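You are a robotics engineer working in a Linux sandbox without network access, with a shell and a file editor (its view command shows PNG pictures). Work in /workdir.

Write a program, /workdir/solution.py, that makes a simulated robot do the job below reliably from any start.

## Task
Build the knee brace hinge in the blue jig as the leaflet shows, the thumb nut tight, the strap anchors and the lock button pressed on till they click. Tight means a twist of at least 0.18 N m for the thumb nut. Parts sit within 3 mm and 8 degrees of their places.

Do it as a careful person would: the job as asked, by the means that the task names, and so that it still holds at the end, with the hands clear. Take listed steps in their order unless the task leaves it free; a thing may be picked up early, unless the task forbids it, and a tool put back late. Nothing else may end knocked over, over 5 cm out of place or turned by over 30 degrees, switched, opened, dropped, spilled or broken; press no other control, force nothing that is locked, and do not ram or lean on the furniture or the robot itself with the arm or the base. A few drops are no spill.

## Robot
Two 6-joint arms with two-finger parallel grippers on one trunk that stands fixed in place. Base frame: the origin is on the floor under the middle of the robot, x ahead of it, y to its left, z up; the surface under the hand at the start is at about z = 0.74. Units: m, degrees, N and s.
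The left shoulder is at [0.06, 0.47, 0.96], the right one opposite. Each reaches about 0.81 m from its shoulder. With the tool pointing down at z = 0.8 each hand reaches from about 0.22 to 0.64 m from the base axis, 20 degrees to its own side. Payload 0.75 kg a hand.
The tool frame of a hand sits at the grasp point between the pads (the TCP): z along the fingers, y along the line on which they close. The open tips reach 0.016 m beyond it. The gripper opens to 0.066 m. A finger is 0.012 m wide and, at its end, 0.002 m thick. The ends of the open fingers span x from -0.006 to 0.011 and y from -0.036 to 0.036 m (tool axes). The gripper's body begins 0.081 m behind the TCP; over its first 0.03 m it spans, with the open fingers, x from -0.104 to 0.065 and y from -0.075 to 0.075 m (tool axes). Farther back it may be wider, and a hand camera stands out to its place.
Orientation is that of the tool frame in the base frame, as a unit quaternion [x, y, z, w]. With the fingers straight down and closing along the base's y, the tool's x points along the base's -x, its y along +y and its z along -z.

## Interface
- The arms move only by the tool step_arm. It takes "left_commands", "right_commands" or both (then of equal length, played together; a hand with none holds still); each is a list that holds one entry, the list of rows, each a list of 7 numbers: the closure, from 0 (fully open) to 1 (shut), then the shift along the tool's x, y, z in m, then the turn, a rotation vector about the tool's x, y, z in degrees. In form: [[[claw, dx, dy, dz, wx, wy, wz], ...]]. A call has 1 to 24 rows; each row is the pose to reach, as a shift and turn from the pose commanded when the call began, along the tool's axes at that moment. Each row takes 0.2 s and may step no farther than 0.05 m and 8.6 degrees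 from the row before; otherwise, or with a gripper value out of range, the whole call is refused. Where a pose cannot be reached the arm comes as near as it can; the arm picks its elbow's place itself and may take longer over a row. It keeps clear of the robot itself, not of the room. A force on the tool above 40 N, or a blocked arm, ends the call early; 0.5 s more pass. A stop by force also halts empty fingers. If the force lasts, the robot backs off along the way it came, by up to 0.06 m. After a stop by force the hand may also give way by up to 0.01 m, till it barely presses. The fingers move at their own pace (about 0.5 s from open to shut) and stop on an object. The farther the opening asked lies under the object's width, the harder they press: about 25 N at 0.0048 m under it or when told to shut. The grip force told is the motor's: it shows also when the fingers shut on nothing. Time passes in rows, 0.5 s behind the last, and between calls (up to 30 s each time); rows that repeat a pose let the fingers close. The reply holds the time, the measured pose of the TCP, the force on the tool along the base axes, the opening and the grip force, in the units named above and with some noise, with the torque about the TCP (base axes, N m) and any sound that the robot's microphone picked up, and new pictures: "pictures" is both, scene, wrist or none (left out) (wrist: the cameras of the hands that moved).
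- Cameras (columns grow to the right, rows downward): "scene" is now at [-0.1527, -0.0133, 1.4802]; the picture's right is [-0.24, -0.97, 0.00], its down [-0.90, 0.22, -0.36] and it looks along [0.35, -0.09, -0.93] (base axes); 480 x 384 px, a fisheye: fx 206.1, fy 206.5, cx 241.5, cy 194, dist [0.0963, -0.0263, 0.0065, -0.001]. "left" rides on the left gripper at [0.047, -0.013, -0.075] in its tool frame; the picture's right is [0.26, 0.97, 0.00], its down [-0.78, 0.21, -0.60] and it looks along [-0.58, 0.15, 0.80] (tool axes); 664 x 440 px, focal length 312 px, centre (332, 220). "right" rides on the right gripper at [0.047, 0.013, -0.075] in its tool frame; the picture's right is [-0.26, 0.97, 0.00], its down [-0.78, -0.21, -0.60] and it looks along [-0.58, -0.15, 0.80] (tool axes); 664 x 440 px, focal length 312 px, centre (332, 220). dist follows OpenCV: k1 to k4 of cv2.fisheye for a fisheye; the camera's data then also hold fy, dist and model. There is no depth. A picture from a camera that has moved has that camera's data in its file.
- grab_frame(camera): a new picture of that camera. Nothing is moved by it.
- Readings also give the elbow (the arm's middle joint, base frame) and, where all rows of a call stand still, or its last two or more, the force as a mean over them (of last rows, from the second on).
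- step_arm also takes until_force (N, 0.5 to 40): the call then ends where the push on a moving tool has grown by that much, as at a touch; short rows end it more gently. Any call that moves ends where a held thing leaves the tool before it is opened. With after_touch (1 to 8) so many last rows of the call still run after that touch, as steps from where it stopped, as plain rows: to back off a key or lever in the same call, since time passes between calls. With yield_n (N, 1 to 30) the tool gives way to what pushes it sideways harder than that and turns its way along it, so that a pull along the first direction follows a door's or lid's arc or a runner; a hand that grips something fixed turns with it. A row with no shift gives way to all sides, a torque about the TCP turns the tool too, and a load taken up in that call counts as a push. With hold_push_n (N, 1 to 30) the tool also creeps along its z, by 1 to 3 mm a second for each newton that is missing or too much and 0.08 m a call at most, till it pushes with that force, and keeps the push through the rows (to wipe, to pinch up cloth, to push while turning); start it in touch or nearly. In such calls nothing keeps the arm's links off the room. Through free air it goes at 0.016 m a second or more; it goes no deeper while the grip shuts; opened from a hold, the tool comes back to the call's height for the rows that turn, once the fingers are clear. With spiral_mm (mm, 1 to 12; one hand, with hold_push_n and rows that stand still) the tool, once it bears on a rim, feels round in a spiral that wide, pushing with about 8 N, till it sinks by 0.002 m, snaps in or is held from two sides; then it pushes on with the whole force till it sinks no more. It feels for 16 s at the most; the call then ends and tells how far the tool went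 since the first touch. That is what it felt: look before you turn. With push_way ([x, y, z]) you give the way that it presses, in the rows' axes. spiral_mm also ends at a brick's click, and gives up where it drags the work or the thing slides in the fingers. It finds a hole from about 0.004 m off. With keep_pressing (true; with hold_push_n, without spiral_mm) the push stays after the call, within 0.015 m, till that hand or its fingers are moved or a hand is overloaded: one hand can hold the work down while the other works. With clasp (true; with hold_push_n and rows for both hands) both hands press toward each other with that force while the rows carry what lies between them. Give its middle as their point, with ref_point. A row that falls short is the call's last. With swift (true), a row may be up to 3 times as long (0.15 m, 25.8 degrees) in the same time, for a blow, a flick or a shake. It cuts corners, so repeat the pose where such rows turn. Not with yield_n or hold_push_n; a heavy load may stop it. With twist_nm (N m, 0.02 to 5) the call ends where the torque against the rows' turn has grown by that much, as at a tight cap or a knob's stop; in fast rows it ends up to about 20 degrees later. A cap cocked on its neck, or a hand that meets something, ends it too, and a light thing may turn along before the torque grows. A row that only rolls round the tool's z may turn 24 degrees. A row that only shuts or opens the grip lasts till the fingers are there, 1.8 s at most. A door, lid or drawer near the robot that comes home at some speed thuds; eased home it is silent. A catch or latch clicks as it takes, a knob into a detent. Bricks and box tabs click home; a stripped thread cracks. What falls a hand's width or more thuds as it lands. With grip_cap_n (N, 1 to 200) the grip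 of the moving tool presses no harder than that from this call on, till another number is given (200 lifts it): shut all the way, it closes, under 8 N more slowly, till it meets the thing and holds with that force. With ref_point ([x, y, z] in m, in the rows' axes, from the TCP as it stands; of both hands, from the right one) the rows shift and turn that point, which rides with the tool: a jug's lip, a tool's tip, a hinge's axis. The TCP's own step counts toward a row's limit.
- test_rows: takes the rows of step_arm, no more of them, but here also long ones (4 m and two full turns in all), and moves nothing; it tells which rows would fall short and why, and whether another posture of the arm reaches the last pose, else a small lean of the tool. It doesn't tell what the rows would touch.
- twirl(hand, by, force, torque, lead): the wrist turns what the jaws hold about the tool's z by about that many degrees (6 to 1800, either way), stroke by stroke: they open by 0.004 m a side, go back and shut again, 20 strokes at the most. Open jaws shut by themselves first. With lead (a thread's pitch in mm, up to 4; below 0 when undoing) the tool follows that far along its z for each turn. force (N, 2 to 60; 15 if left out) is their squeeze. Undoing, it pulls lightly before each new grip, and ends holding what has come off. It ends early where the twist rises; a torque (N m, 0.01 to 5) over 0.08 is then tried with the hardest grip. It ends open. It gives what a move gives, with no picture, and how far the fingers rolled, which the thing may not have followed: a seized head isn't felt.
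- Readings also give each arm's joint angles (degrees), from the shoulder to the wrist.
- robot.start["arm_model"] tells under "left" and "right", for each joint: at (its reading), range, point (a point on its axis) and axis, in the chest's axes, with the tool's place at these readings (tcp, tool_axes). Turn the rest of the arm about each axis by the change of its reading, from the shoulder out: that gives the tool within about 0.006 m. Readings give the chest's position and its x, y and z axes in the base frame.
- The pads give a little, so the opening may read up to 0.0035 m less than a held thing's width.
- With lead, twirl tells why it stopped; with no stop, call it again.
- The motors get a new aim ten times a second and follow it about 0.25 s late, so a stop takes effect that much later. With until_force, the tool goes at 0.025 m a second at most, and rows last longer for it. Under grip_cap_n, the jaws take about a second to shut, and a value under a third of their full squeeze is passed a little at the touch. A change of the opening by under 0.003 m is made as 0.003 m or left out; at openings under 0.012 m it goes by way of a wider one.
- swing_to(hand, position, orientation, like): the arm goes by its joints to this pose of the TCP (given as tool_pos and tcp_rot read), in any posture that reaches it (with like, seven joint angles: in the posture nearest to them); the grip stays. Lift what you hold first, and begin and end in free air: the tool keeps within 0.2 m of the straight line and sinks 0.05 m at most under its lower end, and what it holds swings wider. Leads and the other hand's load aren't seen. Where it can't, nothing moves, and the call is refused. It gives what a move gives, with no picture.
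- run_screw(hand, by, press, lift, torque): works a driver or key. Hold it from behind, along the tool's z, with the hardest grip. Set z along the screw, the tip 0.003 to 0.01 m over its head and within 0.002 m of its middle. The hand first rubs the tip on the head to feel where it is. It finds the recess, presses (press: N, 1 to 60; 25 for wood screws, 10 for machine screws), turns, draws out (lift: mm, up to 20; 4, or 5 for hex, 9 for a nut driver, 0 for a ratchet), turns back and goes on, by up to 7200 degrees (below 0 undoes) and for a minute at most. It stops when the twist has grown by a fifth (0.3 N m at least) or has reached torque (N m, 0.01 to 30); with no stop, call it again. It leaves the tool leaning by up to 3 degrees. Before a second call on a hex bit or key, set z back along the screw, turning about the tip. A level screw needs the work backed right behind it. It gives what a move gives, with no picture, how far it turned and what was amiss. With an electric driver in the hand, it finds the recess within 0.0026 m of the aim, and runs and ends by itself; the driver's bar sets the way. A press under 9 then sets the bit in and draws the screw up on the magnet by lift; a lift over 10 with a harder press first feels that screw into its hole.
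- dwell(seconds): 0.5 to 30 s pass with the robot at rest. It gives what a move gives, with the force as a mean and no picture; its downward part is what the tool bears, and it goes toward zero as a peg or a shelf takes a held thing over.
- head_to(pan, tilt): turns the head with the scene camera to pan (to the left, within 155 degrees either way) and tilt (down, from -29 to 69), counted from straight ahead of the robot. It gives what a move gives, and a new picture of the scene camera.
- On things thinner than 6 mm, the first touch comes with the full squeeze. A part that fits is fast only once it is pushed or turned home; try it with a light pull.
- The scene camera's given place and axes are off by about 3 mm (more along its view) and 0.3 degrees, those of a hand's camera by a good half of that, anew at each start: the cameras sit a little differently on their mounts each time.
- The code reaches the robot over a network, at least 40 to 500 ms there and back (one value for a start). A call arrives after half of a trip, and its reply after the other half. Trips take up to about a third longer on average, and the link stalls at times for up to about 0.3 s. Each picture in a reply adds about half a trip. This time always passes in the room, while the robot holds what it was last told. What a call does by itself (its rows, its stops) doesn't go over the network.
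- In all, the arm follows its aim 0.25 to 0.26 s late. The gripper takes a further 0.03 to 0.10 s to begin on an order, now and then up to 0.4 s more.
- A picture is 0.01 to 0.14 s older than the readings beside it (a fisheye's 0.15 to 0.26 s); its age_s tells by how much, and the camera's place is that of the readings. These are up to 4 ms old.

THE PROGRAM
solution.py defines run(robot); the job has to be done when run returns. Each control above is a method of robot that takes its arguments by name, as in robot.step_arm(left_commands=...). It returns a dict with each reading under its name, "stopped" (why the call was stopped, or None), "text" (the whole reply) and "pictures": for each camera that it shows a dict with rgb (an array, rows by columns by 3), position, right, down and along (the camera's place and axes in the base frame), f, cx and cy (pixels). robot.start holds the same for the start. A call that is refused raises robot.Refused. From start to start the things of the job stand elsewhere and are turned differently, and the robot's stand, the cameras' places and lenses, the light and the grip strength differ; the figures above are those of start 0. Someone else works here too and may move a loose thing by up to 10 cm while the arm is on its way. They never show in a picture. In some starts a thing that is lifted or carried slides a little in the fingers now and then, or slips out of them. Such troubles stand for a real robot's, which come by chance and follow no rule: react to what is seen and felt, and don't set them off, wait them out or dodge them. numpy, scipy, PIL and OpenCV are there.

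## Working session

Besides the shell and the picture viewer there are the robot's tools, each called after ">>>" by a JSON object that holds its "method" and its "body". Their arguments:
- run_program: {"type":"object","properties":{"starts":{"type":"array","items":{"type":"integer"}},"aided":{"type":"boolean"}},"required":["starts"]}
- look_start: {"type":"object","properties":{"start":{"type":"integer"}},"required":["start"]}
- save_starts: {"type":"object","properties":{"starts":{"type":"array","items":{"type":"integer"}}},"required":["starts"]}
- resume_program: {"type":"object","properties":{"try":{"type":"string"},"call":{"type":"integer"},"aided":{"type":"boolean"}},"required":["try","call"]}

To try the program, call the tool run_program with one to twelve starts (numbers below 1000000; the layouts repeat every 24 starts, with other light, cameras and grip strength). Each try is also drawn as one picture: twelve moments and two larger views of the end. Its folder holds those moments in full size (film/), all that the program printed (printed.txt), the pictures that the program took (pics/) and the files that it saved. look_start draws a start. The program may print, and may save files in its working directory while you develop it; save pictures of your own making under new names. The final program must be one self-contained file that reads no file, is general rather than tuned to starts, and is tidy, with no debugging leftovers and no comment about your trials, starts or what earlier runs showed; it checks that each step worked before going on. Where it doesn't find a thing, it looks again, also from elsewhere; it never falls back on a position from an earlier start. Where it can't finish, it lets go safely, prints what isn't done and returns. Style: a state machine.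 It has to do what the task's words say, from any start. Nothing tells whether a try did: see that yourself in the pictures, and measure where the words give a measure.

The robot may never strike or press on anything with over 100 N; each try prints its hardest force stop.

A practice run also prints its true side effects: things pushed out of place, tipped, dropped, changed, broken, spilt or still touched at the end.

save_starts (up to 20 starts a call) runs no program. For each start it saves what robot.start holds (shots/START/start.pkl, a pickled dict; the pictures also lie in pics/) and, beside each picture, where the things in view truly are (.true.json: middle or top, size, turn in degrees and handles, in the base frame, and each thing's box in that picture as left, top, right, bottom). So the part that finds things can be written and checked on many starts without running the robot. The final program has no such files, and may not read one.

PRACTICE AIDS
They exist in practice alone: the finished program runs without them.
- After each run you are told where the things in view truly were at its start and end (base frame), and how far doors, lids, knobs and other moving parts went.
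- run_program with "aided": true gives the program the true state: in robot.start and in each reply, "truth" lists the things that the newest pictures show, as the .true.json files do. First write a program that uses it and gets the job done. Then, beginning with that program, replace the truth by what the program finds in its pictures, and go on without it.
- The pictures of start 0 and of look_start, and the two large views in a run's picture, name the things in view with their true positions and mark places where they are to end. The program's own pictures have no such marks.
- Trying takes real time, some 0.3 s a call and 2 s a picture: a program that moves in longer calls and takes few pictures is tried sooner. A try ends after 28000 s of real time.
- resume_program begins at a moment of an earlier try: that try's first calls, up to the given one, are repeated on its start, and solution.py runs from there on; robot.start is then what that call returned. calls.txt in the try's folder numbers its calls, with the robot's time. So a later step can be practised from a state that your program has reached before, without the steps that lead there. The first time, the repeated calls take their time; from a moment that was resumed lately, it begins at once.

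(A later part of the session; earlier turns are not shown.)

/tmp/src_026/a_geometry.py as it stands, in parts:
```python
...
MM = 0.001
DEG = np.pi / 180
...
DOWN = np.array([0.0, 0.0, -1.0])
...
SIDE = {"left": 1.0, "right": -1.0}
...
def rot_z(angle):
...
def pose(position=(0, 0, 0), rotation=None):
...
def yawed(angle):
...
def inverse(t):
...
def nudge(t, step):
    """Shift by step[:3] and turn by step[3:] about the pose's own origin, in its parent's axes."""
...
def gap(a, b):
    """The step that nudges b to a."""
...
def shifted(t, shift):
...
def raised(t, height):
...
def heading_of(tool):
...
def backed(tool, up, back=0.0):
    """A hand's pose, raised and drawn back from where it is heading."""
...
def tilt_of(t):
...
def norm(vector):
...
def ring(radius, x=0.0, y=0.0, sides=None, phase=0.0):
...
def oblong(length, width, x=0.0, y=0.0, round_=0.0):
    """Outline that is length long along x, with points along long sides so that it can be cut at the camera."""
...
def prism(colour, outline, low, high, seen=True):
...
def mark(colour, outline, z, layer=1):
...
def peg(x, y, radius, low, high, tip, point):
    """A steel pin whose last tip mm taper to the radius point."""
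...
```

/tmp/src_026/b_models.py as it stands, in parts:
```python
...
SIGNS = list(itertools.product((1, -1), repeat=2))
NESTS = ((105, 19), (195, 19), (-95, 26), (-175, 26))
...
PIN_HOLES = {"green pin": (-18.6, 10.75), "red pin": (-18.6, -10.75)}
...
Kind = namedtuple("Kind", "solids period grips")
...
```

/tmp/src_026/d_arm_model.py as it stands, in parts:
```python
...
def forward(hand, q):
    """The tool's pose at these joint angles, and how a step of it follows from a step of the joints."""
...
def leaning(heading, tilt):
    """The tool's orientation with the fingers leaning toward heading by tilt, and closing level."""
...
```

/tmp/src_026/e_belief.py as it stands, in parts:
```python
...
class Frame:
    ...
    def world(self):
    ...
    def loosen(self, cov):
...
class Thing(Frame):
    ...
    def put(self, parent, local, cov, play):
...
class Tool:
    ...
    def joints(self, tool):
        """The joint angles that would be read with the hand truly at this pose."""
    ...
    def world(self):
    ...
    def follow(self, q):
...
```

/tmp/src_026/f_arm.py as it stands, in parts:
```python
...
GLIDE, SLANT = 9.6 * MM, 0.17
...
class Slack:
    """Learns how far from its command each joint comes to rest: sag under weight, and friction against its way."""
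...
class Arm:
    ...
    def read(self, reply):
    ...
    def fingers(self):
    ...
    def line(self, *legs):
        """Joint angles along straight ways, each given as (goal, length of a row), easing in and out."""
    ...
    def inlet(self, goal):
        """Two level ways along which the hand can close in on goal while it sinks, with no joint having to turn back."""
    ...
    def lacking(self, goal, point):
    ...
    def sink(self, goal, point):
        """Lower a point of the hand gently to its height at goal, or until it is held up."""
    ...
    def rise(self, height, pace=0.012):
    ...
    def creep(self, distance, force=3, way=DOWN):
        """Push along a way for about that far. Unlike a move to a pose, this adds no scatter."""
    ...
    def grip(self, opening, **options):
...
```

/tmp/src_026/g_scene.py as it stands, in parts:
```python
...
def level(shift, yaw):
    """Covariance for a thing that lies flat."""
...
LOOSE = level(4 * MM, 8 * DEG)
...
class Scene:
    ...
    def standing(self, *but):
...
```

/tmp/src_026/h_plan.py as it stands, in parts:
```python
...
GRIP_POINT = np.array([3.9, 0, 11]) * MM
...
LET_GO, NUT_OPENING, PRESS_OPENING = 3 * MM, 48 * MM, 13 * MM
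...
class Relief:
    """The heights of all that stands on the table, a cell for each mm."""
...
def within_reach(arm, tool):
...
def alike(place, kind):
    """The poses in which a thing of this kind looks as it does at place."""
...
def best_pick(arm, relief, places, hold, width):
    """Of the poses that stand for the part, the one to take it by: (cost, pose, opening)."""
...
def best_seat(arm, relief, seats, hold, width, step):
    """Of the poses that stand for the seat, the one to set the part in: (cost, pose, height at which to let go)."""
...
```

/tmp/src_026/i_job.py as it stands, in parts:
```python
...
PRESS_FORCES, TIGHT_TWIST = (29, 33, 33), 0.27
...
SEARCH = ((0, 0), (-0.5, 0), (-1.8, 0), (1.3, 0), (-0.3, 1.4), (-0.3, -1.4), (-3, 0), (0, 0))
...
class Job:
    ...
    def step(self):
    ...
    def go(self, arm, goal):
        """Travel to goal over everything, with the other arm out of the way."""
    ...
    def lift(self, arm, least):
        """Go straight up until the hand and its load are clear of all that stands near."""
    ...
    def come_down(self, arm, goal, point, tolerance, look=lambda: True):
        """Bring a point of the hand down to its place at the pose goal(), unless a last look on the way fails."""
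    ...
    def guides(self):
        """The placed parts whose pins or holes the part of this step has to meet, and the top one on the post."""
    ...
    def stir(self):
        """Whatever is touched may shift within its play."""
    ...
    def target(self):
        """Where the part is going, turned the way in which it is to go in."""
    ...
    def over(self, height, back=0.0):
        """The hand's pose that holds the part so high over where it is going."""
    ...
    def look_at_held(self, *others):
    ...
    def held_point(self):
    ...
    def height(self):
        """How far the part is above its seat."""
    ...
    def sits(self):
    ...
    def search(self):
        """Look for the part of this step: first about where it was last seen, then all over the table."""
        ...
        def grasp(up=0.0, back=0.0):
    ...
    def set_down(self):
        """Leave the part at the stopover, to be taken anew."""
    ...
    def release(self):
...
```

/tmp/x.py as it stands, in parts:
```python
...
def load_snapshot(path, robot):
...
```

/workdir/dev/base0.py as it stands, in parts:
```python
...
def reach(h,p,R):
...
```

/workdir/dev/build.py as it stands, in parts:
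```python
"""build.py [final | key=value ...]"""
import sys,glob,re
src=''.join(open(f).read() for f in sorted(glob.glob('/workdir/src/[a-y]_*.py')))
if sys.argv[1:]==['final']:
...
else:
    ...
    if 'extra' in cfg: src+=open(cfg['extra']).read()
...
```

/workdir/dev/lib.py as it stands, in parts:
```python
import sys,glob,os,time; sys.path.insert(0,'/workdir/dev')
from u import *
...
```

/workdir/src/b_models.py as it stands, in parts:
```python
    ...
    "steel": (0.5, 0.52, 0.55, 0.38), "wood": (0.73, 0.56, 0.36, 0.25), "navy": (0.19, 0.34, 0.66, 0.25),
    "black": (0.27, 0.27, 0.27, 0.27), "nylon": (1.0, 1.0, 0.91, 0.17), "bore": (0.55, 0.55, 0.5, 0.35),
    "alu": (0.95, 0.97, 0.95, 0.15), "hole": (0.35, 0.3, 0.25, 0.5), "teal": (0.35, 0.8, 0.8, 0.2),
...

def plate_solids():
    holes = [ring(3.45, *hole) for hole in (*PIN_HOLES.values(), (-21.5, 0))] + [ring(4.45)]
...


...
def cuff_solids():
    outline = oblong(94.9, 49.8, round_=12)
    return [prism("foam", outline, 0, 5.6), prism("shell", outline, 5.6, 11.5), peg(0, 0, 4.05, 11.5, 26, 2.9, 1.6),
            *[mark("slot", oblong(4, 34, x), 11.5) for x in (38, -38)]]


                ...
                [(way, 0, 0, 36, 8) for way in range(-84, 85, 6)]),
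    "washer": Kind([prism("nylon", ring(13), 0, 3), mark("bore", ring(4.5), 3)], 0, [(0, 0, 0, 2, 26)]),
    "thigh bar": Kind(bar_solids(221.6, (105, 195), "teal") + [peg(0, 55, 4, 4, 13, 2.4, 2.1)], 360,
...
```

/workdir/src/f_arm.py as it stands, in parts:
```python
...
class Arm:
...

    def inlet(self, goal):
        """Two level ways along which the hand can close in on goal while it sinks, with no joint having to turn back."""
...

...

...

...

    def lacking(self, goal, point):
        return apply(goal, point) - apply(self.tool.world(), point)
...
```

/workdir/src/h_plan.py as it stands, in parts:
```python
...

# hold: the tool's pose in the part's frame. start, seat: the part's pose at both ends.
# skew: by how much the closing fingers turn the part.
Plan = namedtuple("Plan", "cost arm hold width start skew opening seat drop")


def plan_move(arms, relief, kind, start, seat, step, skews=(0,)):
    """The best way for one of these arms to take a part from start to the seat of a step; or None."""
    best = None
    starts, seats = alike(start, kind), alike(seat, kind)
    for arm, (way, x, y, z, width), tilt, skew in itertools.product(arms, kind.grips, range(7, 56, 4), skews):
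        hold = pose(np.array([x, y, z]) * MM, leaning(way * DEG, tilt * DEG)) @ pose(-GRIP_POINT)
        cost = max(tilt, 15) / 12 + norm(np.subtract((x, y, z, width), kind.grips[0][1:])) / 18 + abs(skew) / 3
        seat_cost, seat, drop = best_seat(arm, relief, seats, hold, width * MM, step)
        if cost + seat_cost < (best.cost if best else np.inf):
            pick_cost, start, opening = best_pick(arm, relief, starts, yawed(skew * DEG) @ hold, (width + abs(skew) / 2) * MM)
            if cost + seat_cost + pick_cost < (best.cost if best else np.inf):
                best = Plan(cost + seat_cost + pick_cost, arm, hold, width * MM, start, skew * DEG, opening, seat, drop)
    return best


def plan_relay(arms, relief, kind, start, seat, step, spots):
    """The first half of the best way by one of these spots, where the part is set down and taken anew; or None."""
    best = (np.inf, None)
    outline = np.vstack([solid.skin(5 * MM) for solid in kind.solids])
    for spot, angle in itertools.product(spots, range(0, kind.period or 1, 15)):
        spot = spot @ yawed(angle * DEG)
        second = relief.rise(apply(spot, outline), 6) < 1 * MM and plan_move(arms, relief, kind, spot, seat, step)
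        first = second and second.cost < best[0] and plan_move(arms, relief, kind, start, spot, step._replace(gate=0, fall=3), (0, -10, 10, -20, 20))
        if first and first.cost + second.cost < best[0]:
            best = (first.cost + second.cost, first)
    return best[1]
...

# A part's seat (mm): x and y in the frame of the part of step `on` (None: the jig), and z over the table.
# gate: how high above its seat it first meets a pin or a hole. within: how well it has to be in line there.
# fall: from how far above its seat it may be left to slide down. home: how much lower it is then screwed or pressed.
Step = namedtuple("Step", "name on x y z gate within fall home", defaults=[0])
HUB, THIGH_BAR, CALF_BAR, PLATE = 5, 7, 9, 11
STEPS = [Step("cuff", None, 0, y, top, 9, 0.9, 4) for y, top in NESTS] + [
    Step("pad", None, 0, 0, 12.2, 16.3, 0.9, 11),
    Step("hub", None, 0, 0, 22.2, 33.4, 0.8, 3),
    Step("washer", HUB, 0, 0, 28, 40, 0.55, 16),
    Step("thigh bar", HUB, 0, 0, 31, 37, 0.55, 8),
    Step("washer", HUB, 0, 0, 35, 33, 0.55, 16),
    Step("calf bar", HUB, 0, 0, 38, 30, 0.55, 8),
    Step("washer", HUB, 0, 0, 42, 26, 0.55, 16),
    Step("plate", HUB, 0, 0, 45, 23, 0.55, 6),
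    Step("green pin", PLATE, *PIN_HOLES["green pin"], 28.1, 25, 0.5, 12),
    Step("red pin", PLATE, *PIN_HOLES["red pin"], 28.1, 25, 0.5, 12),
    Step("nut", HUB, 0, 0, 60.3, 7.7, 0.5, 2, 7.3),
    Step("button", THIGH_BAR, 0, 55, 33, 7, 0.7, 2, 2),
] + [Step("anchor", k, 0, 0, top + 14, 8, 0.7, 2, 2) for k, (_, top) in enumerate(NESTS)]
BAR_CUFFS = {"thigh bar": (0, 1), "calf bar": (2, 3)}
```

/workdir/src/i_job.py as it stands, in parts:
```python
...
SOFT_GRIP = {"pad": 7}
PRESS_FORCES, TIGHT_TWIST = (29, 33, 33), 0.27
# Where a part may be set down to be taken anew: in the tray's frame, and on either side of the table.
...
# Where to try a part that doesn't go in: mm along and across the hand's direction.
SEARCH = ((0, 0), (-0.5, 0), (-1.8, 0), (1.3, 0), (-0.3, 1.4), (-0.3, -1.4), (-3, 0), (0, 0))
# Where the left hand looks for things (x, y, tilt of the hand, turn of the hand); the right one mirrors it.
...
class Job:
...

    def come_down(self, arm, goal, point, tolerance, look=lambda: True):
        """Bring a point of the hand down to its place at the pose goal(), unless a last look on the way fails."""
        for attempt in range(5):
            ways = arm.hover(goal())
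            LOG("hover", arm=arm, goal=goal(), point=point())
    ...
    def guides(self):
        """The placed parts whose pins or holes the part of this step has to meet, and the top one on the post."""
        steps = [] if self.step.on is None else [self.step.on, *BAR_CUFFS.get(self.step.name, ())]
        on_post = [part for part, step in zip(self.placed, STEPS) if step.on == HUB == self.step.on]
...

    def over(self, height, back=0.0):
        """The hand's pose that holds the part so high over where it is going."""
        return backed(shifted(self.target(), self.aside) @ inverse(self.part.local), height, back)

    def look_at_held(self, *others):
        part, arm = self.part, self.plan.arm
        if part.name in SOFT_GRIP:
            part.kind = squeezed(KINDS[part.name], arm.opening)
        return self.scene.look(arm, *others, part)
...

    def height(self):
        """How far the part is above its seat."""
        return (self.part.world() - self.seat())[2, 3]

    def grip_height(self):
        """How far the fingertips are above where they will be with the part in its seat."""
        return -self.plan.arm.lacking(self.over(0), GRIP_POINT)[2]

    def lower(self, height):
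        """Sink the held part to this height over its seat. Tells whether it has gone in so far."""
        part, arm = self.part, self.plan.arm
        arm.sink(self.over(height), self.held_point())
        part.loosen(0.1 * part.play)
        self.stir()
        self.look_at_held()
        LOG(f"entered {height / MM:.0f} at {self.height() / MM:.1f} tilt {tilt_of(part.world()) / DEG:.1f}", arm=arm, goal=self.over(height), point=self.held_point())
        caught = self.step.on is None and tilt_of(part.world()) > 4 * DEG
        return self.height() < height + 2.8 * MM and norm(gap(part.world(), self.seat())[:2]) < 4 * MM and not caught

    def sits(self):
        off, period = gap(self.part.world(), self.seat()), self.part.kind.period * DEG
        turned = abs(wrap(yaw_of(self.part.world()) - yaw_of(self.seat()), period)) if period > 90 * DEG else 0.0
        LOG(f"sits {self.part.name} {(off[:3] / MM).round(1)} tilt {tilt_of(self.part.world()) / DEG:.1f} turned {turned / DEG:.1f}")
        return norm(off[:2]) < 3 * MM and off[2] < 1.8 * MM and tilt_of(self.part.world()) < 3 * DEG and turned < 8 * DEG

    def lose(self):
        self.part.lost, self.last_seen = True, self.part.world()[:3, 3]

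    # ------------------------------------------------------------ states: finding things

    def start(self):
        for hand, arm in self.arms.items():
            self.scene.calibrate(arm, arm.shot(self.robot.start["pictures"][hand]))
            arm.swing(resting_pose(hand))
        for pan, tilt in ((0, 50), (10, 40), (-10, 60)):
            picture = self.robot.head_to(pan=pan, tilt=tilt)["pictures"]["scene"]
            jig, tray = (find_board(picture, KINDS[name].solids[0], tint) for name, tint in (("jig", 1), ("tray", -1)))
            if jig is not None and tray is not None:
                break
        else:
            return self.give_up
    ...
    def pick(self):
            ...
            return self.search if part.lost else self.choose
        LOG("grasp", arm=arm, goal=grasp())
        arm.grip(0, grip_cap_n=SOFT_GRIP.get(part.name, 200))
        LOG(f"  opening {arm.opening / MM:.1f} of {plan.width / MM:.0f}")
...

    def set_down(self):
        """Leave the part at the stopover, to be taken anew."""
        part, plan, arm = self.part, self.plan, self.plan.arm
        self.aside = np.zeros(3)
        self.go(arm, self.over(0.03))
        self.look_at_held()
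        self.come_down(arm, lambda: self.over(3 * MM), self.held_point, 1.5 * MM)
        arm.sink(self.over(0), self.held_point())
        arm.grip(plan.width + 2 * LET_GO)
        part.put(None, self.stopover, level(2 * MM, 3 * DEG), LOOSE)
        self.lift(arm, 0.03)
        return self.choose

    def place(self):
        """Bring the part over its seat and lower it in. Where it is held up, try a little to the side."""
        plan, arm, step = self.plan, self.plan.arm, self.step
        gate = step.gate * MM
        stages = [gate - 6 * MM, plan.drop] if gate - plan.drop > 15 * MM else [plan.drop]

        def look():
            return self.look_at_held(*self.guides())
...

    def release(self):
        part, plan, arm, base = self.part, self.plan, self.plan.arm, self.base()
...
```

```bash
cd /workdir; python3 - <<'E'
import re,glob,collections,numpy as np
D=collections.defaultdict(list)
for d in sorted(glob.glob('runs/026_start*')):
    name=None;state=None;seq=[]
    for l in open(d+'/log.txt'):
        if '== ' in l: state=l.split('== ')[1].split()[0]; seq=[]
        m=re.search(r'plan (.*) (left|right) cost',l)
        if m: name=m[1]
        m=re.search(r'sink ([\d.]+): miss \[(.*?)\]',l)
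        if m and state=='place': seq.append((float(m[1]),float(m[2].split()[2])))
        m=re.search(r'entered (\d+) at ([-\d.]+) tilt ([\d.]+)',l)
        if m and state=='place':
            ok=float(m[2])<float(m[1])+2.8
            if float(m[1])>15 and seq: D[name].append(f"{'+' if ok else '-'}{seq[0][0]:.1f}>{seq[0][1]:.1f}")
            seq=[]
for k in D: print(k,' '.join(sorted(D[k],key=lambda s:(s[0],float(s.split('>')[1])))))
E
```

```text
hub +6.4>-2.3 +7.4>-1.3 +7.5>-0.5 +8.3>-0.3 +7.1>-0.2 +7.9>0.2 +8.2>0.7 +7.1>1.7 +6.5>2.3 +6.7>4.1 -6.6>6.1
washer +7.3>-2.6 +7.5>-1.9 +7.2>-1.9 +7.2>-1.3 +7.6>-1.0 +7.6>-0.7 +7.8>0.0 +8.0>0.0 +8.1>0.4 +7.6>0.5 +7.6>0.5 +8.1>0.8 +7.6>0.9 +7.9>1.0 +8.3>1.2 +7.3>1.4 +7.1>1.8 +6.4>1.9 +6.6>2.3 +6.4>2.7 +6.7>3.2 +6.6>3.6 +6.8>4.1 +6.8>4.1 +7.3>4.3 +7.9>4.8 +7.1>4.9 +7.1>5.0 +6.9>5.4 -8.3>4.7 -8.3>4.8 -6.8>4.9 -7.2>5.2 -7.6>5.5 -7.0>5.5 -7.8>5.6 -7.8>5.6 -7.4>5.7 -7.9>5.7 -8.2>5.7 -6.8>5.8 -7.8>5.8 -7.7>5.9 -7.1>5.9 -8.4>5.9 -7.0>6.0 -8.3>6.1 -7.4>6.4 -6.9>6.5 -13.7>13.2 -14.4>14.2 -14.7>14.7
thigh bar +7.4>-1.1 +7.9>-1.0 +7.5>-0.6 +7.4>0.9 +8.2>1.1 +6.5>2.4 +6.9>2.7 +6.1>2.9 +5.9>4.2
calf bar +7.1>-1.0 +7.5>-0.8 +7.6>-0.5 +7.5>-0.3 +7.6>-0.1 +7.5>0.1 +7.9>0.3 +7.9>0.5 +7.0>0.7 +6.3>1.4 +8.7>1.6 +8.3>1.9 +7.4>2.4 +8.2>2.4 +7.5>2.9 +6.5>2.9 +7.2>3.1 +7.3>3.2 +6.4>3.8 +8.2>4.7 +8.1>5.2 -7.6>2.4 -7.3>2.4 -7.4>2.6 -7.7>3.2 -7.8>3.4 -7.4>3.5 -7.8>3.5 -8.0>3.8 -7.3>4.6 -6.7>5.0 -8.3>5.0 -6.3>5.2 -7.1>5.3 -7.0>5.3 -7.5>5.5 -6.8>5.5 -7.4>5.5 -8.3>5.6 -6.7>5.9 -8.1>5.9 -8.3>6.2
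plate +8.1>-0.5 +7.9>0.5 +8.1>0.9 +5.8>1.1 +5.5>1.2 +6.6>2.2 +6.7>2.4 +8.2>2.9
green pin +7.5>-2.2 +7.6>-0.3 +7.4>0.1 +7.0>0.4 +8.2>1.4 +5.9>1.4 +7.2>3.4 +6.1>3.7 -7.8>4.5
red pin +7.0>0.0 +6.3>0.2 +7.8>0.3 +7.8>0.3 +8.2>0.5 +8.3>1.3 +6.7>3.4 +6.0>4.5
```

```bash
cd /workdir; python3 - <<'E'
import re,glob,collections,numpy as np
D=collections.defaultdict(list)
for d in sorted(glob.glob('runs/026_start*')):
    name=None;state=None;seq=[]
    for l in open(d+'/log.txt'):
        if '== ' in l: state=l.split('== ')[1].split()[0]; seq=[]
        m=re.search(r'plan (.*) (left|right) cost',l)
        if m: name=m[1]
        m=re.search(r'sink ([\d.]+): miss \[(.*?)\] \[.*?\] F \[(.*?)\]',l)
        if m and state=='place': seq.append((float(m[1]),float(m[2].split()[2]),float(m[2].split()[0]),float(m[3].split()[2])))
        m=re.search(r'entered (\d+) at ([-\d.]+) tilt ([\d.]+)',l)
        if m and state=='place':
            ok=float(m[2])<float(m[1])+2.8
            if float(m[1])>15 and seq and (seq[0][1]>3.3 and ok or name=='washer' and not ok): print(name,d[-1],ok,f'{seq[0][0]:.1f}>'+'>'.join(f'{b:.1f}(x{x:+.1f} F{F:.0f})' for a,b,x,F in seq),'at',round(float(m[2])-float(m[1]),1),'tilt',m[3])
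            seq=[]
E
```

```text
washer 0 False 7.8>5.6(x+2.5 F5)>5.1(x+3.0 F5) at 5.1 tilt 0.3
washer 0 True 6.6>3.6(x-0.5 F0)>2.6(x-0.5 F1)>0.4(x-0.4 F1) at 0.3 tilt 0.4
washer 0 False 7.7>5.9(x+2.5 F3)>5.8(x+2.9 F4) at 5.5 tilt 1.3
washer 0 False 7.4>5.7(x+2.1 F4)>5.8(x+2.3 F4) at 5.4 tilt 1.7
washer 0 False 7.0>6.0(x+2.2 F3)>5.8(x+2.3 F3) at 5.4 tilt 1.4
washer 0 False 7.1>5.9(x+2.7 F2)>5.3(x+3.0 F3) at 5.1 tilt 1.2
washer 0 True 6.8>4.1(x+0.8 F1)>0.2(x+1.3 F0) at 0.1 tilt 0.8
calf bar 0 True 8.1>5.2(x+1.6 F2)>0.2(x+1.8 F1) at 0.4 tilt 0.3
washer 0 False 7.6>5.5(x+4.8 F3)>5.3(x+4.8 F3) at 5.4 tilt 1.1
washer 0 False 7.9>5.7(x+4.5 F3)>5.4(x+4.9 F4) at 5.2 tilt 0.7
washer 0 True 6.8>4.1(x+0.4 F1)>-0.5(x-0.1 F1) at -0.8 tilt 1.1
green pin 0 True 6.1>3.7(x+0.4 F1)>1.5(x-0.0 F2)>-0.1(x-0.2 F0) at -0.4 tilt 1.6
red pin 0 True 6.0>4.5(x+0.2 F1)>-0.4(x-0.1 F1) at -0.3 tilt 1.8
washer 1 True 7.3>4.3(x+1.0 F3)>0.6(x+0.0 F1) at 0.9 tilt 3.7
washer 1 False 6.8>5.8(x+1.3 F4)>5.6(x+1.6 F4) at 5.5 tilt 0.7
washer 1 True 7.1>5.0(x+1.1 F4)>4.7(x+1.3 F4)>0.8(x+0.2 F0) at 1.0 tilt 3.0
washer 2 False 8.4>5.9(x+1.5 F2)>4.0(x+1.5 F6)>3.6(x+1.4 F10) at 4.5 tilt 3.9
calf bar 2 True 8.2>4.7(x+0.6 F1)>-0.2(x+0.7 F0) at -0.3 tilt 0.5
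washer 2 False 7.0>5.5(x+1.5 F4)>5.3(x+1.5 F5) at 5.7 tilt 0.9
hub 3 True 6.7>4.1(x+0.6 F0)>-1.6(x+0.7 F1) at -1.2 tilt 0.5
washer 4 False 7.4>6.4(x+0.9 F6)>5.6(x+1.4 F5) at 5.5 tilt 0.7
washer 4 False 7.8>5.6(x+1.2 F3)>5.4(x+1.3 F4) at 5.6 tilt 1.1
red pin 4 True 6.7>3.4(x-0.0 F1)>2.1(x+0.1 F1)>0.0(x+0.1 F-0) at 0.3 tilt 2.0
washer 5 True 6.9>5.4(x+0.5 F3)>-1.5(x-0.6 F0) at -1.5 tilt 0.8
calf bar 5 True 6.4>3.8(x-0.6 F0)>-1.5(x-0.5 F0) at -2.0 tilt 0.3
washer 5 False 8.3>6.1(x+1.6 F2)>5.7(x+1.8 F4) at 5.6 tilt 1.2
washer 5 True 7.9>4.8(x+1.5 F3)>4.5(x+1.4 F4)>-8.4(x-1.4 F1) at -8.2 tilt 1.0
washer 6 False 8.3>4.7(x+1.1 F3)>4.3(x+1.1 F4)>4.0(x+1.3 F5) at 4.2 tilt 4.1
washer 7 True 7.1>4.9(x+1.8 F2)>3.4(x+1.8 F5)>2.3(x+1.3 F0)>1.0(x+0.5 F3) at 1.1 tilt 0.4
washer 7 False 7.8>5.8(x+1.9 F3)>4.9(x+2.1 F5) at 5.1 tilt 1.0
washer 7 False 14.7>14.7(x+3.1 F4)>14.8(x+3.1 F4) at 14.8 tilt 0.9
washer 7 False 14.4>14.2(x+1.5 F4)>14.3(x+1.6 F4) at 14.2 tilt 0.7
washer 7 False 13.7>13.2(x+2.6 F4)>13.2(x+2.7 F4) at 13.2 tilt 0.9
washer 8 False 6.9>6.5(x+1.1 F1)>6.2(x+1.6 F2) at 6.2 tilt 1.1
washer 8 False 8.2>5.7(x+1.0 F2)>4.9(x+1.4 F2) at 5.4 tilt 0.2
washer 8 False 6.8>4.9(x+0.9 F3)>4.4(x+1.0 F4) at 4.6 tilt 1.9
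green pin 8 True 7.2>3.4(x+0.0 F0)>0.4(x-0.0 F1) at 0.4 tilt 1.5
thigh bar 9 True 5.9>4.2(x+0.2 F1)>-2.4(x-0.3 F0) at -2.8 tilt 0.3
washer 9 False 7.2>5.2(x+2.3 F4)>5.0(x+2.3 F5) at 5.4 tilt 1.3
washer 9 False 8.3>4.8(x+0.5 F2)>4.5(x+0.6 F3)>4.3(x+0.6 F5) at 4.7 tilt 5.7
```

```bash
cd /workdir; ls runs/026_start6; cat runs/026_start6/printed.txt | tail -20; grep -h "turned \|stroke " runs/026_start6/log.txt | tail -22 | cut -c1-140; for s in 0 1 2 3 4 5 6 8; do echo -n "$s: "; grep -h "  turned " runs/026_start$s/log.txt | tail -12 | sed 's/.*turned \([0-9]*\)\/\([0-9]*\) twist \([-0-9.]*\).*/\1:\3/' | tr '\n' ' '; echo; done
```

```text
calls.pkl
calls.txt
film
film.png
log.txt
ov
pics
printed.txt
snap
solution.py
The hinge is built.
placed 20 t 1698.2 calls 980 cpu 48
[641 1159.4]   turned 6/6 twist 0.10: miss [0.9 1.1 2.1] [-0.  -0.2  0.5] F [-3. -5.  2.] open 33.8
[643 1163.3]   stroke 29 turned 71 tight False height -6.9: miss [ 0.7 -0.5  0.4] [ 0.3 -0.1 -0.1] F [-3.  4.  0.] open 47.9
[644 1166.0]   turned 1/6 twist 0.12: miss [-0.5  0.6  0.2] [-0.1 -0.   0.5] F [ 4. -3. -1.] open 34.6
[645 1167.6]   turned 2/6 twist 0.08: miss [0.7 0.2 0.4] [-0.1 -0.2  0.2] F [ 4. -1. -2.] open 34.6
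[646 1169.2]   turned 3/6 twist 0.00: miss [0.1 0.4 0.8] [-0.1 -0.1  0.3] F [ 6.  1. -2.] open 34.6
[647 1170.9]   turned 4/6 twist 0.02: miss [0.8 0.1 1.1] [-0.  -0.3 -0. ] F [-3. -2.  2.] open 34.6
[648 1172.6]   turned 5/6 twist 0.08: miss [0.7 0.3 1.6] [ 0.  -0.4  0.2] F [-4. -3.  2.] open 34.6
[649 1174.2]   turned 6/6 twist 0.07: miss [1.2 0.2 1.8] [ 0.3 -0.3  0. ] F [-4. -4.  1.] open 34.6
[651 1178.3]   stroke 30 turned 72 tight False height -7.1: miss [-1.  -0.3 -0.7] [-0.4  0.   0. ] F [-4.  3.  1.] open 47.9
[652 1181.0]   turned 1/6 twist 0.14: miss [ 0.1 -0.4  0. ] [-0.3  0.1  0.7] F [ 1. -3. -0.] open 32.3
[653 1182.6]   turned 2/6 twist 0.07: miss [-0.4  0.2  0.4] [-0.2 -0.1  0.4] F [ 5. -2. -2.] open 32.3
[654 1184.3]   turned 3/6 twist -0.02: miss [-0.8  0.2  0.4] [ 0.4  0.  -0.1] F [ 4. -0. -0.] open 32.3
[655 1185.9]   turned 4/6 twist 0.14: miss [ 0.  -0.1  0.6] [ 0.1 -0.2  0.2] F [-7. -3.  4.] open 32.3
[656 1187.6]   turned 5/6 twist 0.38: miss [-0.   0.3  1. ] [-0.2 -0.1  0.4] F [-6. -4.  2.] open 32.3
[659 1192.7]   stroke 31 turned 60 tight True height -6.9: miss [-1.   0.2  0.2] [ 0.1  0.  -0. ] F [-4.  4.  1.] open 48.3
[660 1195.3]   turned 1/6 twist 0.41: miss [0.6 0.3 0.1] [-0.1 -0.1  0.5] F [ 6. -4. -1.] open 32.3
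[663 1198.9]   stroke 32 turned 11 tight True height -6.9: miss [ 0.9 -1.6  0.6] [-0.2 -0.  -0.1] F [-4.  4.  1.] open 48.3
[709 1290.3] sits button [-0.1 -0.2 -0.3] tilt 0.2 turned 0.3
[772 1383.5] sits anchor [-0.4  0.  -0.2] tilt 0.1 turned 0.7
[808 1438.5] sits anchor [-0.3 -0.1 -0.2] tilt 0.1 turned 0.0
[932 1618.4] sits anchor [-0.5  0.1 -0.2] tilt 0.0 turned 0.3
[969 1675.4] sits anchor [-0.4  0.  -0.3] tilt 0.0 turned 0.0
0: 3:0.04 4:0.06 5:0.13 1:0.06 2:0.04 3:-0.01 4:0.13 5:0.14 1:0.22 2:0.38 1:0.24 2:0.34 
1: 2:0.03 3:0.04 4:0.10 5:0.11 6:0.12 1:0.09 2:0.14 3:0.07 4:0.24 5:0.46 1:0.01 2:0.56 
2: 4:0.08 5:0.06 6:0.13 1:0.05 2:-0.01 3:0.05 4:0.17 5:0.28 6:0.42 1:0.01 2:0.23 3:0.57 
3: 6:0.10 1:0.01 2:0.07 3:-0.00 4:0.05 5:0.07 6:0.11 1:0.11 2:0.18 3:0.23 4:0.34 1:0.60 
4: 2:0.05 3:0.07 4:0.07 5:0.12 1:0.16 2:0.26 3:0.25 4:0.57 1:0.23 2:0.26 3:0.12 4:0.59 
5: 4:0.06 5:0.09 6:0.11 1:0.14 2:0.13 3:0.07 4:0.11 5:0.21 6:0.42 1:0.30 2:-0.04 3:0.47 
6: 1:0.12 2:0.08 3:0.00 4:0.02 5:0.08 6:0.07 1:0.14 2:0.07 3:-0.02 4:0.14 5:0.38 1:0.41 
8: 3:0.07 4:0.03 5:0.08 6:0.05 1:0.13 2:0.11 3:0.04 4:0.17 5:0.36 1:-0.03 2:0.16 3:0.41 
```

```bash
cd /workdir; cat > /tmp/e1.py <<'E'
import sys; sys.path.insert(0,'/workdir/dev'); from sub import *
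# A
between('f_arm','    def inlet(self, goal):','    def lacking(','''    def inlet(self, goal, depth):
        """Two level ways along which the hand can close in on goal, and then sink by depth, with no joint having to turn back."""
        q = self.tool.joints(goal)
        slopes = forward(self.hand, q)[1]
        rates, levers = np.linalg.pinv(slopes, 0.003)[:, :3], np.linalg.norm(slopes[:2], axis=0)

        def turning_back(ways):
            glides = (DOWN + SLANT * np.array([[1, 1], [0, 0], [2, 0], [0, 2], [2, 2]]) @ ways) * GLIDE
            moves = np.vstack([glides] + [DOWN * depth] * 3) @ rates.T
            return (np.clip(-np.sign(moves[0]) * moves, 0, 2 * Slack.USUAL[:, 2]) @ levers).sum()

        return min((rot_z(-SIDE[self.hand] * q[0]).T[:2] * np.array(signs)[:, None] for signs in SIGNS), key=turning_back)

    def hover(self, goal, depth):
        """Come to rest on the slanting way down to goal, with every joint's friction taken up. Gives the inlet."""
        ways = self.inlet(goal, depth)
        back = -(DOWN + SLANT * ways.sum(0)) * GLIDE
        self.follow(self.line((shifted(goal, 2.2 * back), 0.013), (shifted(goal, back), 0.005)))
        return ways

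''')
# C
sub('b_models','"bore": (0.55, 0.55, 0.5, 0.35)','"nylon side": (0.55, 0.55, 0.5, 0.35)')
sub('b_models','''    "washer": Kind([prism("nylon", ring(13), 0, 3), mark("bore", ring(4.5), 3)], 0, [(0, 0, 0, 2, 26)]),''',
 '''    "washer": Kind(washer_solids(), 0, [(0, 0, 0, 2, 26)]),''')
sub('b_models','def plate_solids():','''def washer_solids():
    return [prism("nylon side", ring(13), 0, 3), mark("nylon", ring(13), 3), mark("nylon side", ring(4.5), 3, 2)]


def plate_solids():''')
sub('b_models','''prism("foam", outline, 0, 5.6), prism("shell", outline, 5.6, 11.5), peg(0, 0, 4.05, 11.5, 26, 2.9, 1.6),''','''prism("foam", outline, 0, 5.8), prism("shell", outline, 5.8, 12), peg(0, 0, 4.05, 12, 26, 2.9, 1.6),''')
sub('b_models','oblong(4, 34, x), 11.5)','oblong(4, 34, x), 12)')
# B
between('h_plan',"# A part's seat (mm)",'BAR_CUFFS','''# A part's seat (mm): x and y in the frame of the part of step `on` (None: the jig), and z over the table.
# gate: how high above its seat it first meets a pin or a hole. within: how well it has to be in line there.
# short: how far short of that to aim, since a soft arm slides away from the robot on what it touches.
# askew: by how many degrees the part may lean and still go on.
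# fall: from how far above its seat it may be left to slide down. home: how much lower it is then screwed or pressed.
Step = namedtuple("Step", "name on x y z gate within short askew fall home", defaults=[0])
HUB, THIGH_BAR, CALF_BAR, PLATE = 5, 7, 9, 11
STEPS = [Step("cuff", None, 0, y, top, 9, 0.9, 0.3, 2, 4) for y, top in NESTS] + [
    Step("pad", None, 0, 0, 12.2, 16.3, 0.9, 0, 2, 11),
    Step("hub", None, 0, 0, 22.2, 33.4, 0.8, 0, 2, 3),
    Step("washer", HUB, 0, 0, 28, 40, 0.55, 1.2, 8, 16),
    Step("thigh bar", HUB, 0, 0, 31, 37, 0.55, 0.4, 2, 8),
    Step("washer", HUB, 0, 0, 35, 33, 0.55, 1.2, 8, 16),
    Step("calf bar", HUB, 0, 0, 38, 30, 0.55, 1.2, 2, 8),
    Step("washer", HUB, 0, 0, 42, 26, 0.55, 1.2, 8, 16),
    Step("plate", HUB, 0, 0, 45, 23, 0.55, 0, 2, 6),
    Step("green pin", PLATE, *PIN_HOLES["green pin"], 28.1, 25, 0.5, 0.2, 2, 12),
    Step("red pin", PLATE, *PIN_HOLES["red pin"], 28.1, 25, 0.5, 0.2, 2, 12),
    Step("nut", HUB, 0, 0, 60.3, 7.7, 0.5, 0.6, 2, 2, 7.3),
    Step("button", THIGH_BAR, 0, 55, 33, 7, 0.7, 0.5, 2, 2, 2),
] + [Step("anchor", k, 0, 0, top + 14, 8, 0.7, 0.7, 2, 2, 2) for k, (_, top) in enumerate(NESTS)]
''')
E
python3 /tmp/e1.py; grep -n "bore" src/*.py dev/lib.py | head; cat dev/lib.py | head -30; cat dev/t_plan.py
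```

```text
import sys,glob,os,time; sys.path.insert(0,'/workdir/dev')
from u import *
from mont import mont
VERB=[0]; IMS=[]
def overlay(shot,sc,arm,thing,fit,scale=1):
    im=cv2.resize(np.clip(shot.image[...,::-1]*215,0,255).astype(np.uint8),None,fx=scale,fy=scale,interpolation=cv2.INTER_CUBIC)
    th=[(thing.kind.solids,fit.place)]+[(s,inverse(arm.camera.local)@p) for s,p in arm.fingers()]+[([prism('table',oblong(3000,3000),900,910,False)],np.eye(4))]
    e=Sketch(shot,th).edges(3)
    for p in shot.project(apply(fit.place,e.point)): cv2.circle(im,tuple(np.rint(((p+.5)*scale-.5)*16).astype(int)),10,(0,0,255),-1,cv2.LINE_AA,4)
    return im
def LOG(text,shot=None,arm=None,thing=None,fit=None):
    if VERB[0]: print(text)
    if VERB[0]>1 and shot is not None: IMS.append(overlay(shot,None,arm,thing,fit))
for f in sorted(glob.glob('/workdir/src/[a-y]_*.py')): exec(compile(open(f).read(),f,'exec'))
class Fake:
    def __init__(s,start): s.start=start
def truth(s):
    out=[]
    for f in glob.glob(f'/workdir/shots/{s}/pics/*.true.json'):
        for t in json.load(open(f))['things']:
            if not any(t['name']==o['name'] and norm(np.subtract(t['centre'],o['centre']))<.005 for o in out): out.append(t)
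    return out
from lib import *
FX=pickle.load(open('dev/fixtures.pkl','rb'))
NM={'padded cuff':'cuff','round knee pad':'pad','hinge hub':'hub','thumb nut':'nut','lock button':'button','strap anchor':'anchor'}
first=int(sys.argv[1])
hd=lambda T:np.arctan2(T[1,2],T[0,2])/DEG
for s in map(int,sys.argv[2:]):
    t0=time.time(); d=pickle.load(open(f'shots/{s}/start.pkl','rb')); sc=Scene(Fake(d)); c=np.eye(6)*1e-6
    jig=sc.add('jig',None,FX[s][0],c,c); tray=sc.add('tray',None,FX[s][1],c,c); A=sc.arms.values()
    for n,*at in TRAY_PLACES: sc.add(n,tray,pose(np.array(at)*MM),c,c)
    for t in truth(s):
        if t['name'] in NM:
            P=pose([*t['centre'][:2],.74],rot_z((t['yaw']+90)*DEG)); sc.add(NM[t['name']],None,P@pose([-.0075*(t['name']=='hinge hub'),0,0]),c,c)
    placed={}; out=[f'{jig.world()[:2,3].round(3)} {yaw_of(jig.world())/DEG:.0f}']
    for k,st in enumerate(STEPS):
        seat=jig.world()@pose(apply(placed[st.on].local if st.on in placed else pose([0,NESTS[st.on][0]*MM if st.name=='anchor' else 0,0]),[st.x*MM,st.y*MM,0])*[1,1,0]+[0,0,st.z*MM])
        cand=[p for p in sc.things if p.name==st.name and p.parent is not jig]
        if not cand:
            cand=[sc.add(st.name,None,pose([.62,.33*(-1 if st.name in('nut','button') or k>17 else 1),.74]),c,c)]; out.append('?')
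        if k<first: p=cand[0]; p.put(jig,inverse(jig.world())@seat,c,c); placed[k]=p; continue
        R=lambda p:Relief([o for o in sc.things if o is not p])
        ok=[x for x in [(plan_move(A,R(p),p.kind,p.world(),seat,st),p) for p in cand] if x[0]]
        if not ok:
            p=cand[0]; pl=plan_relay(A,R(p),p.kind,p.world(),seat,st,[tray.world()@sp for sp in TRAY_SPOTS])
            if pl:
                out.append(f'relay:{pl.arm.hand[0]} c{pl.cost:.0f} t{180-tilt_of(pl.hold)/DEG:.0f} sk{pl.skew/DEG:.0f}'); p.put(None,pl.seat,c,c); ok=[(plan_move(A,R(p),p.kind,p.world(),seat,st),p)]
        if not ok: out.append(f'{st.name[:5]}:NONE'); p=cand[0]; p.put(jig,inverse(jig.world())@seat,c,c); placed[k]=p; continue
        pl,p=min(ok,key=lambda x:x[0].cost)
        out.append(f'{st.name[:5]}:{pl.arm.hand[0]} c{pl.cost:.0f} t{180-tilt_of(pl.hold)/DEG:.0f} {hd(pl.start@pl.hold):.0f}>{hd(pl.seat@pl.hold):.0f} d{pl.drop/MM:.0f} W{pl.width/MM:.0f} e{joints_for(pl.arm.hand,pl.seat@pl.hold)[2]/DEG:.0f} w{joints_for(pl.arm.hand,pl.start@pl.hold)[4]/DEG:.0f}')
        if st.name=='nut':
            sk=plan_stroke(A,R(p),seat); out.append(f'stroke {sk.arm.hand[0]} t{180-tilt_of(sk.hold)/DEG:.0f} {sk.angle/DEG:.0f}')
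        if st.name in('button','anchor'):
            t1=time.time(); pr=plan_press(A,R(p),seat); out.append(f'press {pr.arm.hand[0]} t{180-tilt_of(pr.hold)/DEG:.0f} h{hd(seat@pr.hold):.0f} {time.time()-t1:.1f}s' if pr else 'NOPRESS')
        p.put(jig,inverse(jig.world())@seat,c,c); placed[k]=p
    print(s,round(time.time()-t0),' | '.join(out))
```

```bash
cd /workdir; cat > /tmp/e2.py <<'E'
import sys; sys.path.insert(0,'/workdir/dev'); from sub import *
# G
between('h_plan',"# hold: the tool's pose in the part's frame. start, seat",'def plan_relay','''# hold: the tool's pose in the part's frame. start, seat: the part's pose at both ends.
# skew: by how much the closing fingers turn the part. deeper: how much farther down the fingertips feel for the ground.
Plan = namedtuple("Plan", "cost arm hold width start skew deeper opening seat drop")


def grips_of(kind):
    """A part's grips as (grip, deeper). A thin one that lies on the ground is taken by the very ends of the fingers."""
    ends = [((way, x, y, 7.6, width), 2.5 * MM) for way, x, y, z, width in kind.grips if z < 7.6]
    return [(grip, 0.0) for grip in kind.grips] + ends


def plan_move(arms, relief, kind, start, seat, step, skews=(0,)):
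    """The best way for one of these arms to take a part from start to the seat of a step; or None."""
    best, least = None, np.inf
    starts, seats = alike(start, kind), alike(seat, kind)
    for ((way, x, y, z, width), deeper), arm, tilt, skew in itertools.product(grips_of(kind), arms, range(7, 56, 4), skews):
        hold = pose(np.array([x, y, z]) * MM, leaning(way * DEG, tilt * DEG)) @ pose(-GRIP_POINT)
        cost = max(tilt, 15) / 12 + norm(np.subtract((x, y, z, width), kind.grips[0][1:])) / 18 + abs(skew) / 3 + 20 * bool(deeper)
        if cost >= least:
            continue
        seat_cost, seat, drop = best_seat(arm, relief, seats, hold, width * MM, step)
        if cost + seat_cost < least:
            pick_cost, start, opening = best_pick(arm, relief, starts, yawed(skew * DEG) @ hold, (width + abs(skew) / 2) * MM)
            if cost + seat_cost + pick_cost < least:
                least = cost + seat_cost + pick_cost
                best = Plan(least, arm, hold, width * MM, start, skew * DEG, deeper, opening, seat, drop)
    return best


''')
sub('i_job','PRESS_FORCES, TIGHT_TWIST = (29, 33, 33), 0.27','PRESS_FORCES, TIGHT_TWIST = (29, 33, 33), 0.3')
sub('i_job','SEARCH = ((0, 0), (-0.5, 0), (-1.8, 0), (1.3, 0), (-0.3, 1.4), (-0.3, -1.4), (-3, 0), (0, 0))',
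 'SEARCH = ((0, 0), (-0.6, 0), (0.8, 0), (-1.5, 0), (0, 1.3), (0, -1.3), (1.7, 0), (-0.3, 0))')
sub('i_job','''    def come_down(self, arm, goal, point, tolerance, look=lambda: True):
        """Bring a point of the hand down to its place at the pose goal(), unless a last look on the way fails."""
        for attempt in range(5):
            ways = arm.hover(goal())''','''    def come_down(self, arm, goal, point, tolerance, look=lambda: True, depth=0.0):
        """Bring a point of the hand to its place at goal(), ready to sink by depth, unless a last look on the way fails."""
        for attempt in range(5):
            ways = arm.hover(goal(), depth)''')
between('i_job','    def over(self, height, back=0.0):','    def look_at_held','''    def over(self, height, back=0.0):
        """The hand's pose that holds the part so high over where it is going: level, or as nearly so as is within reach."""
        plan, place, hold = self.plan, shifted(self.target(), self.aside), inverse(self.part.local)
        slip = gap(place @ plan.hold, place @ hold) * [0, 0, 0, 1, 1, 0]
        tools = [nudge(place, share * slip) @ hold for share in np.linspace(0, 1, 6)]
        return backed(next((tool for tool in tools if within_reach(plan.arm, raised(tool, plan.drop))), tools[-1]), height, back)

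''')
between('i_job','    def height(self):','    def sits(self):','''    def height(self):
        """How far the part is above where it is going."""
        return (self.part.world() - self.target())[2, 3]

    def went_in(self, step, height):
        """Tells whether the held part has gone in as far as this height. If it hasn't, it is lifted off again."""
        part, arm = self.part, self.plan.arm
        part.loosen(0.1 * part.play)
        self.stir()
        self.look_at_held()
        LOG(f"entered {height / MM:.0f} at {self.height() / MM:.1f} tilt {tilt_of(part.world()) / DEG:.1f}", arm=arm, goal=self.over(height), point=self.held_point())
        in_line = norm(gap(part.world(), self.target())[:2]) < 4 * MM and tilt_of(part.world()) < (step.askew + 2.5) * DEG
        if in_line and self.height() < height + 3.7 * MM:
            return True
        lowest = min(self.height(), -arm.lacking(self.over(0), GRIP_POINT)[2])
        arm.rise((step.gate + 12) * MM - lowest, 0.006)
        part.loosen(0.1 * part.play)
        return False

    def insert(self, step, drop, search):
        """Lower the held part to the height drop over where it is going. Where it is held up, try a little to the side."""
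        part, arm, gate = self.part, self.plan.arm, step.gate * MM

        def look():
            self.look_at_held(*self.guides())
            return True

        def enter():
            arm.creep(8 * MM)
            return self.went_in(step, gate - 6 * MM)

        def lower():
            arm.sink(self.over(drop), self.held_point())
            return self.went_in(step, drop)

        def caught_thread():
            """A nut that seemed held up may have caught the thread, and then has brought the plate up with it."""
            return part.name == "nut" and not self.scene.look(arm, self.placed[PLATE])[0]

        for along, across in search:
            self.go(arm, self.over(gate + 0.025, 0.03))
            look()
            if not within_reach(arm, self.over(drop)) or tilt_of(self.over(0) @ part.local) > step.askew * DEG:
                break
            self.aside = rot_z(heading_of(arm.tool.world())) @ [along - step.short, across, 0] * MM
            self.come_down(arm, lambda: self.over(gate + 1.5 * MM), self.held_point, step.within * MM, look, gate - drop)
            if (gate - drop < 15 * MM or enter()) and (lower() or caught_thread() and lower()):
                return True
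        return False

''')
sub('i_job','''        LOG("grasp", arm=arm, goal=grasp())
''','''        arm.sink(grasp(-plan.deeper), GRIP_POINT)
        LOG("grasp", arm=arm, goal=grasp())
''')
between('i_job','    def set_down(self):','    def release(self):','''    def set_down(self):
        """Leave the part at the stopover, on its peg if it has one there, to be taken anew."""
        part, plan, arm = self.part, self.plan, self.plan.arm
        gate = max(0.0, Relief(self.scene.standing()).rise(self.stopover[None, :3, 3], 0))
        if not self.insert(self.step._replace(gate=gate / MM, within=1.2, short=0, askew=45), 0, SEARCH[:3]):
            self.come_down(arm, lambda: self.over(gate + 1.5 * MM), self.held_point, 2 * MM)
            arm.sink(self.over(0), self.held_point())
        arm.grip(plan.width + 2 * LET_GO)
        part.put(None, self.stopover, level(2 * MM, 3 * DEG), LOOSE)
        self.lift(arm, 0.03)
        return self.choose

    def place(self):
        """Put the part in its seat. If it won't go in, it goes back to where it came from for a new grip."""
        if self.insert(self.step, self.plan.drop, SEARCH):
            return self.release
        self.stopover = self.origin
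        return self.set_down

''')
E
python3 /tmp/e2.py; python3 dev/build.py; (time python3 dev/fake.py 2) 2>&1 | tail -5; grep -c . /tmp/fk/log.txt; grep "plan \|!!!!" /tmp/fk/log.txt | cut -c1-130
```

```text
2105 lines
t 824.7999999999989 calls 436 upsets 0

real	0m16.046s
user	0m18.021s
sys	0m0.252s
505
[  6   13.2] plan cuff left cost 5.9 tilt 27 drop 0.0 relay False width 50 skew 0
[ 22   47.8] plan cuff left cost 2.2 tilt 11 drop 0.0 relay False width 50 skew 0
[ 36   71.0] plan cuff right cost 6.8 tilt 31 drop 0.0 relay False width 50 skew 0
[ 54  110.4] plan cuff right cost 4.3 tilt 11 drop 0.0 relay False width 50 skew 0
[ 68  135.6] plan pad left cost 10.1 tilt 43 drop 7.0 relay False width 58 skew 0
[ 84  168.6] plan hub left cost 5.6 tilt 43 drop 0.0 relay False width 8 skew 0
[100  198.2] plan washer left cost 6.8 tilt 43 drop 6.0 relay False width 26 skew 0
[115  225.3] plan thigh bar left cost 7.5 tilt 39 drop 0.0 relay False width 22 skew 0
[132  254.6] plan washer left cost 7.4 tilt 43 drop 6.0 relay False width 26 skew 0
[148  284.8] plan calf bar right cost 7.8 tilt 39 drop 1.9 relay False width 22 skew 0
[166  317.6] plan washer left cost 7.8 tilt 43 drop 6.0 relay False width 26 skew 0
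[184  352.6] plan plate right cost 9.1 tilt 47 drop 0.0 relay False width 58 skew 0
[201  387.7] plan green pin left cost 5.7 tilt 39 drop 1.4 relay False width 12 skew 0
[217  418.5] plan red pin left cost 6.5 tilt 43 drop 2.9 relay False width 12 skew 0
[232  442.4] plan nut right cost 6.0 tilt 43 drop 0.0 relay False width 35 skew 0
[295  576.7] plan button right cost 6.1 tilt 43 drop 0.0 relay True width 22 skew 0
[310  606.6] plan button left cost 5.4 tilt 35 drop 0.0 relay False width 22 skew 0
[334  652.0] plan anchor left cost 3.7 tilt 27 drop 0.0 relay False width 28 skew 0
[357  690.9] plan anchor left cost 2.3 tilt 15 drop 0.0 relay False width 28 skew 0
[380  728.2] plan anchor right cost 5.7 tilt 27 drop 0.0 relay False width 28 skew 0
[412  781.8] plan anchor right cost 2.9 tilt 19 drop 0.0 relay False width 28 skew 0
```

```bash
cd /workdir; cat > /tmp/t8.py <<'E'
import sys,re
exec(open('/workdir/dev/rp.py').read().split("if __name__")[0])
np.set_printoptions(precision=2)
name=sys.argv[1]
for s in range(10):
    r=f'026_start{s}'; out=[]
    for f in [f for f in snaps(r) if f.endswith(('_check.pkl','_pick.pkl'))]:
        job=load_snapshot(f,None)[0]
        if job.step.name!=name: continue
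        os.makedirs('/tmp/rp',exist_ok=True); os.chdir('/tmp/rp')
        rob=Recorder(Replay(r,int(os.path.basename(f).split('_')[0]))); job,state,DEV['n']=load_snapshot(f,rob); DEV.update(out=None,calls=[])
        rob=rob.robot; arm=job.plan.arm; sup=[]; old=Scene.fit
        def fit(self,arm,shot,solids,start,prior,thing=None,steady=False):
            r=old(self,arm,shot,solids,start,prior,thing,steady)
            if thing is job.part: sup.append((r.support,r.count))
            return r
        Scene.fit=fit
        for n,nm,kw,rep in list(rob.C):
            if nm=='step_arm': job.arms['left' if 'left_commands' in kw else 'right'].read(rep)
            elif nm=='grab_frame':
                rob.C=[(n,nm,kw,rep)]; job.scene.look(job.arms[kw['camera']],job.part); break
        Scene.fit=old
        out.append(f"{state[0]}{max(sup)[0]:.2f}/{max(sup)[1]:.0f}"+(f" {(gap(job.part.world(),job.seat())[:3]/MM).round(1)}" if state=='check' else ''))
    print(s,' '.join(out))
E
python3 /tmp/t8.py washer & python3 /tmp/t8.py cuff > /tmp/o2.txt; wait; cat /tmp/o2.txt
```

```text
Traceback (most recent call last):
  File "/tmp/t8.py", line 8, in <module>
    job=load_snapshot(f,None)[0]
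        ~~~~~~~~~~~~~^^^^^^^^
  File "<string>", line 40, in load_snapshot
TypeError: Plan.__new__() missing 1 required positional argument: 'drop'
Traceback (most recent call last):
  File "/tmp/t8.py", line 8, in <module>
    job=load_snapshot(f,None)[0]
        ~~~~~~~~~~~~~^^^^^^^^
  File "<string>", line 40, in load_snapshot
TypeError: Plan.__new__() missing 1 required positional argument: 'drop'
```

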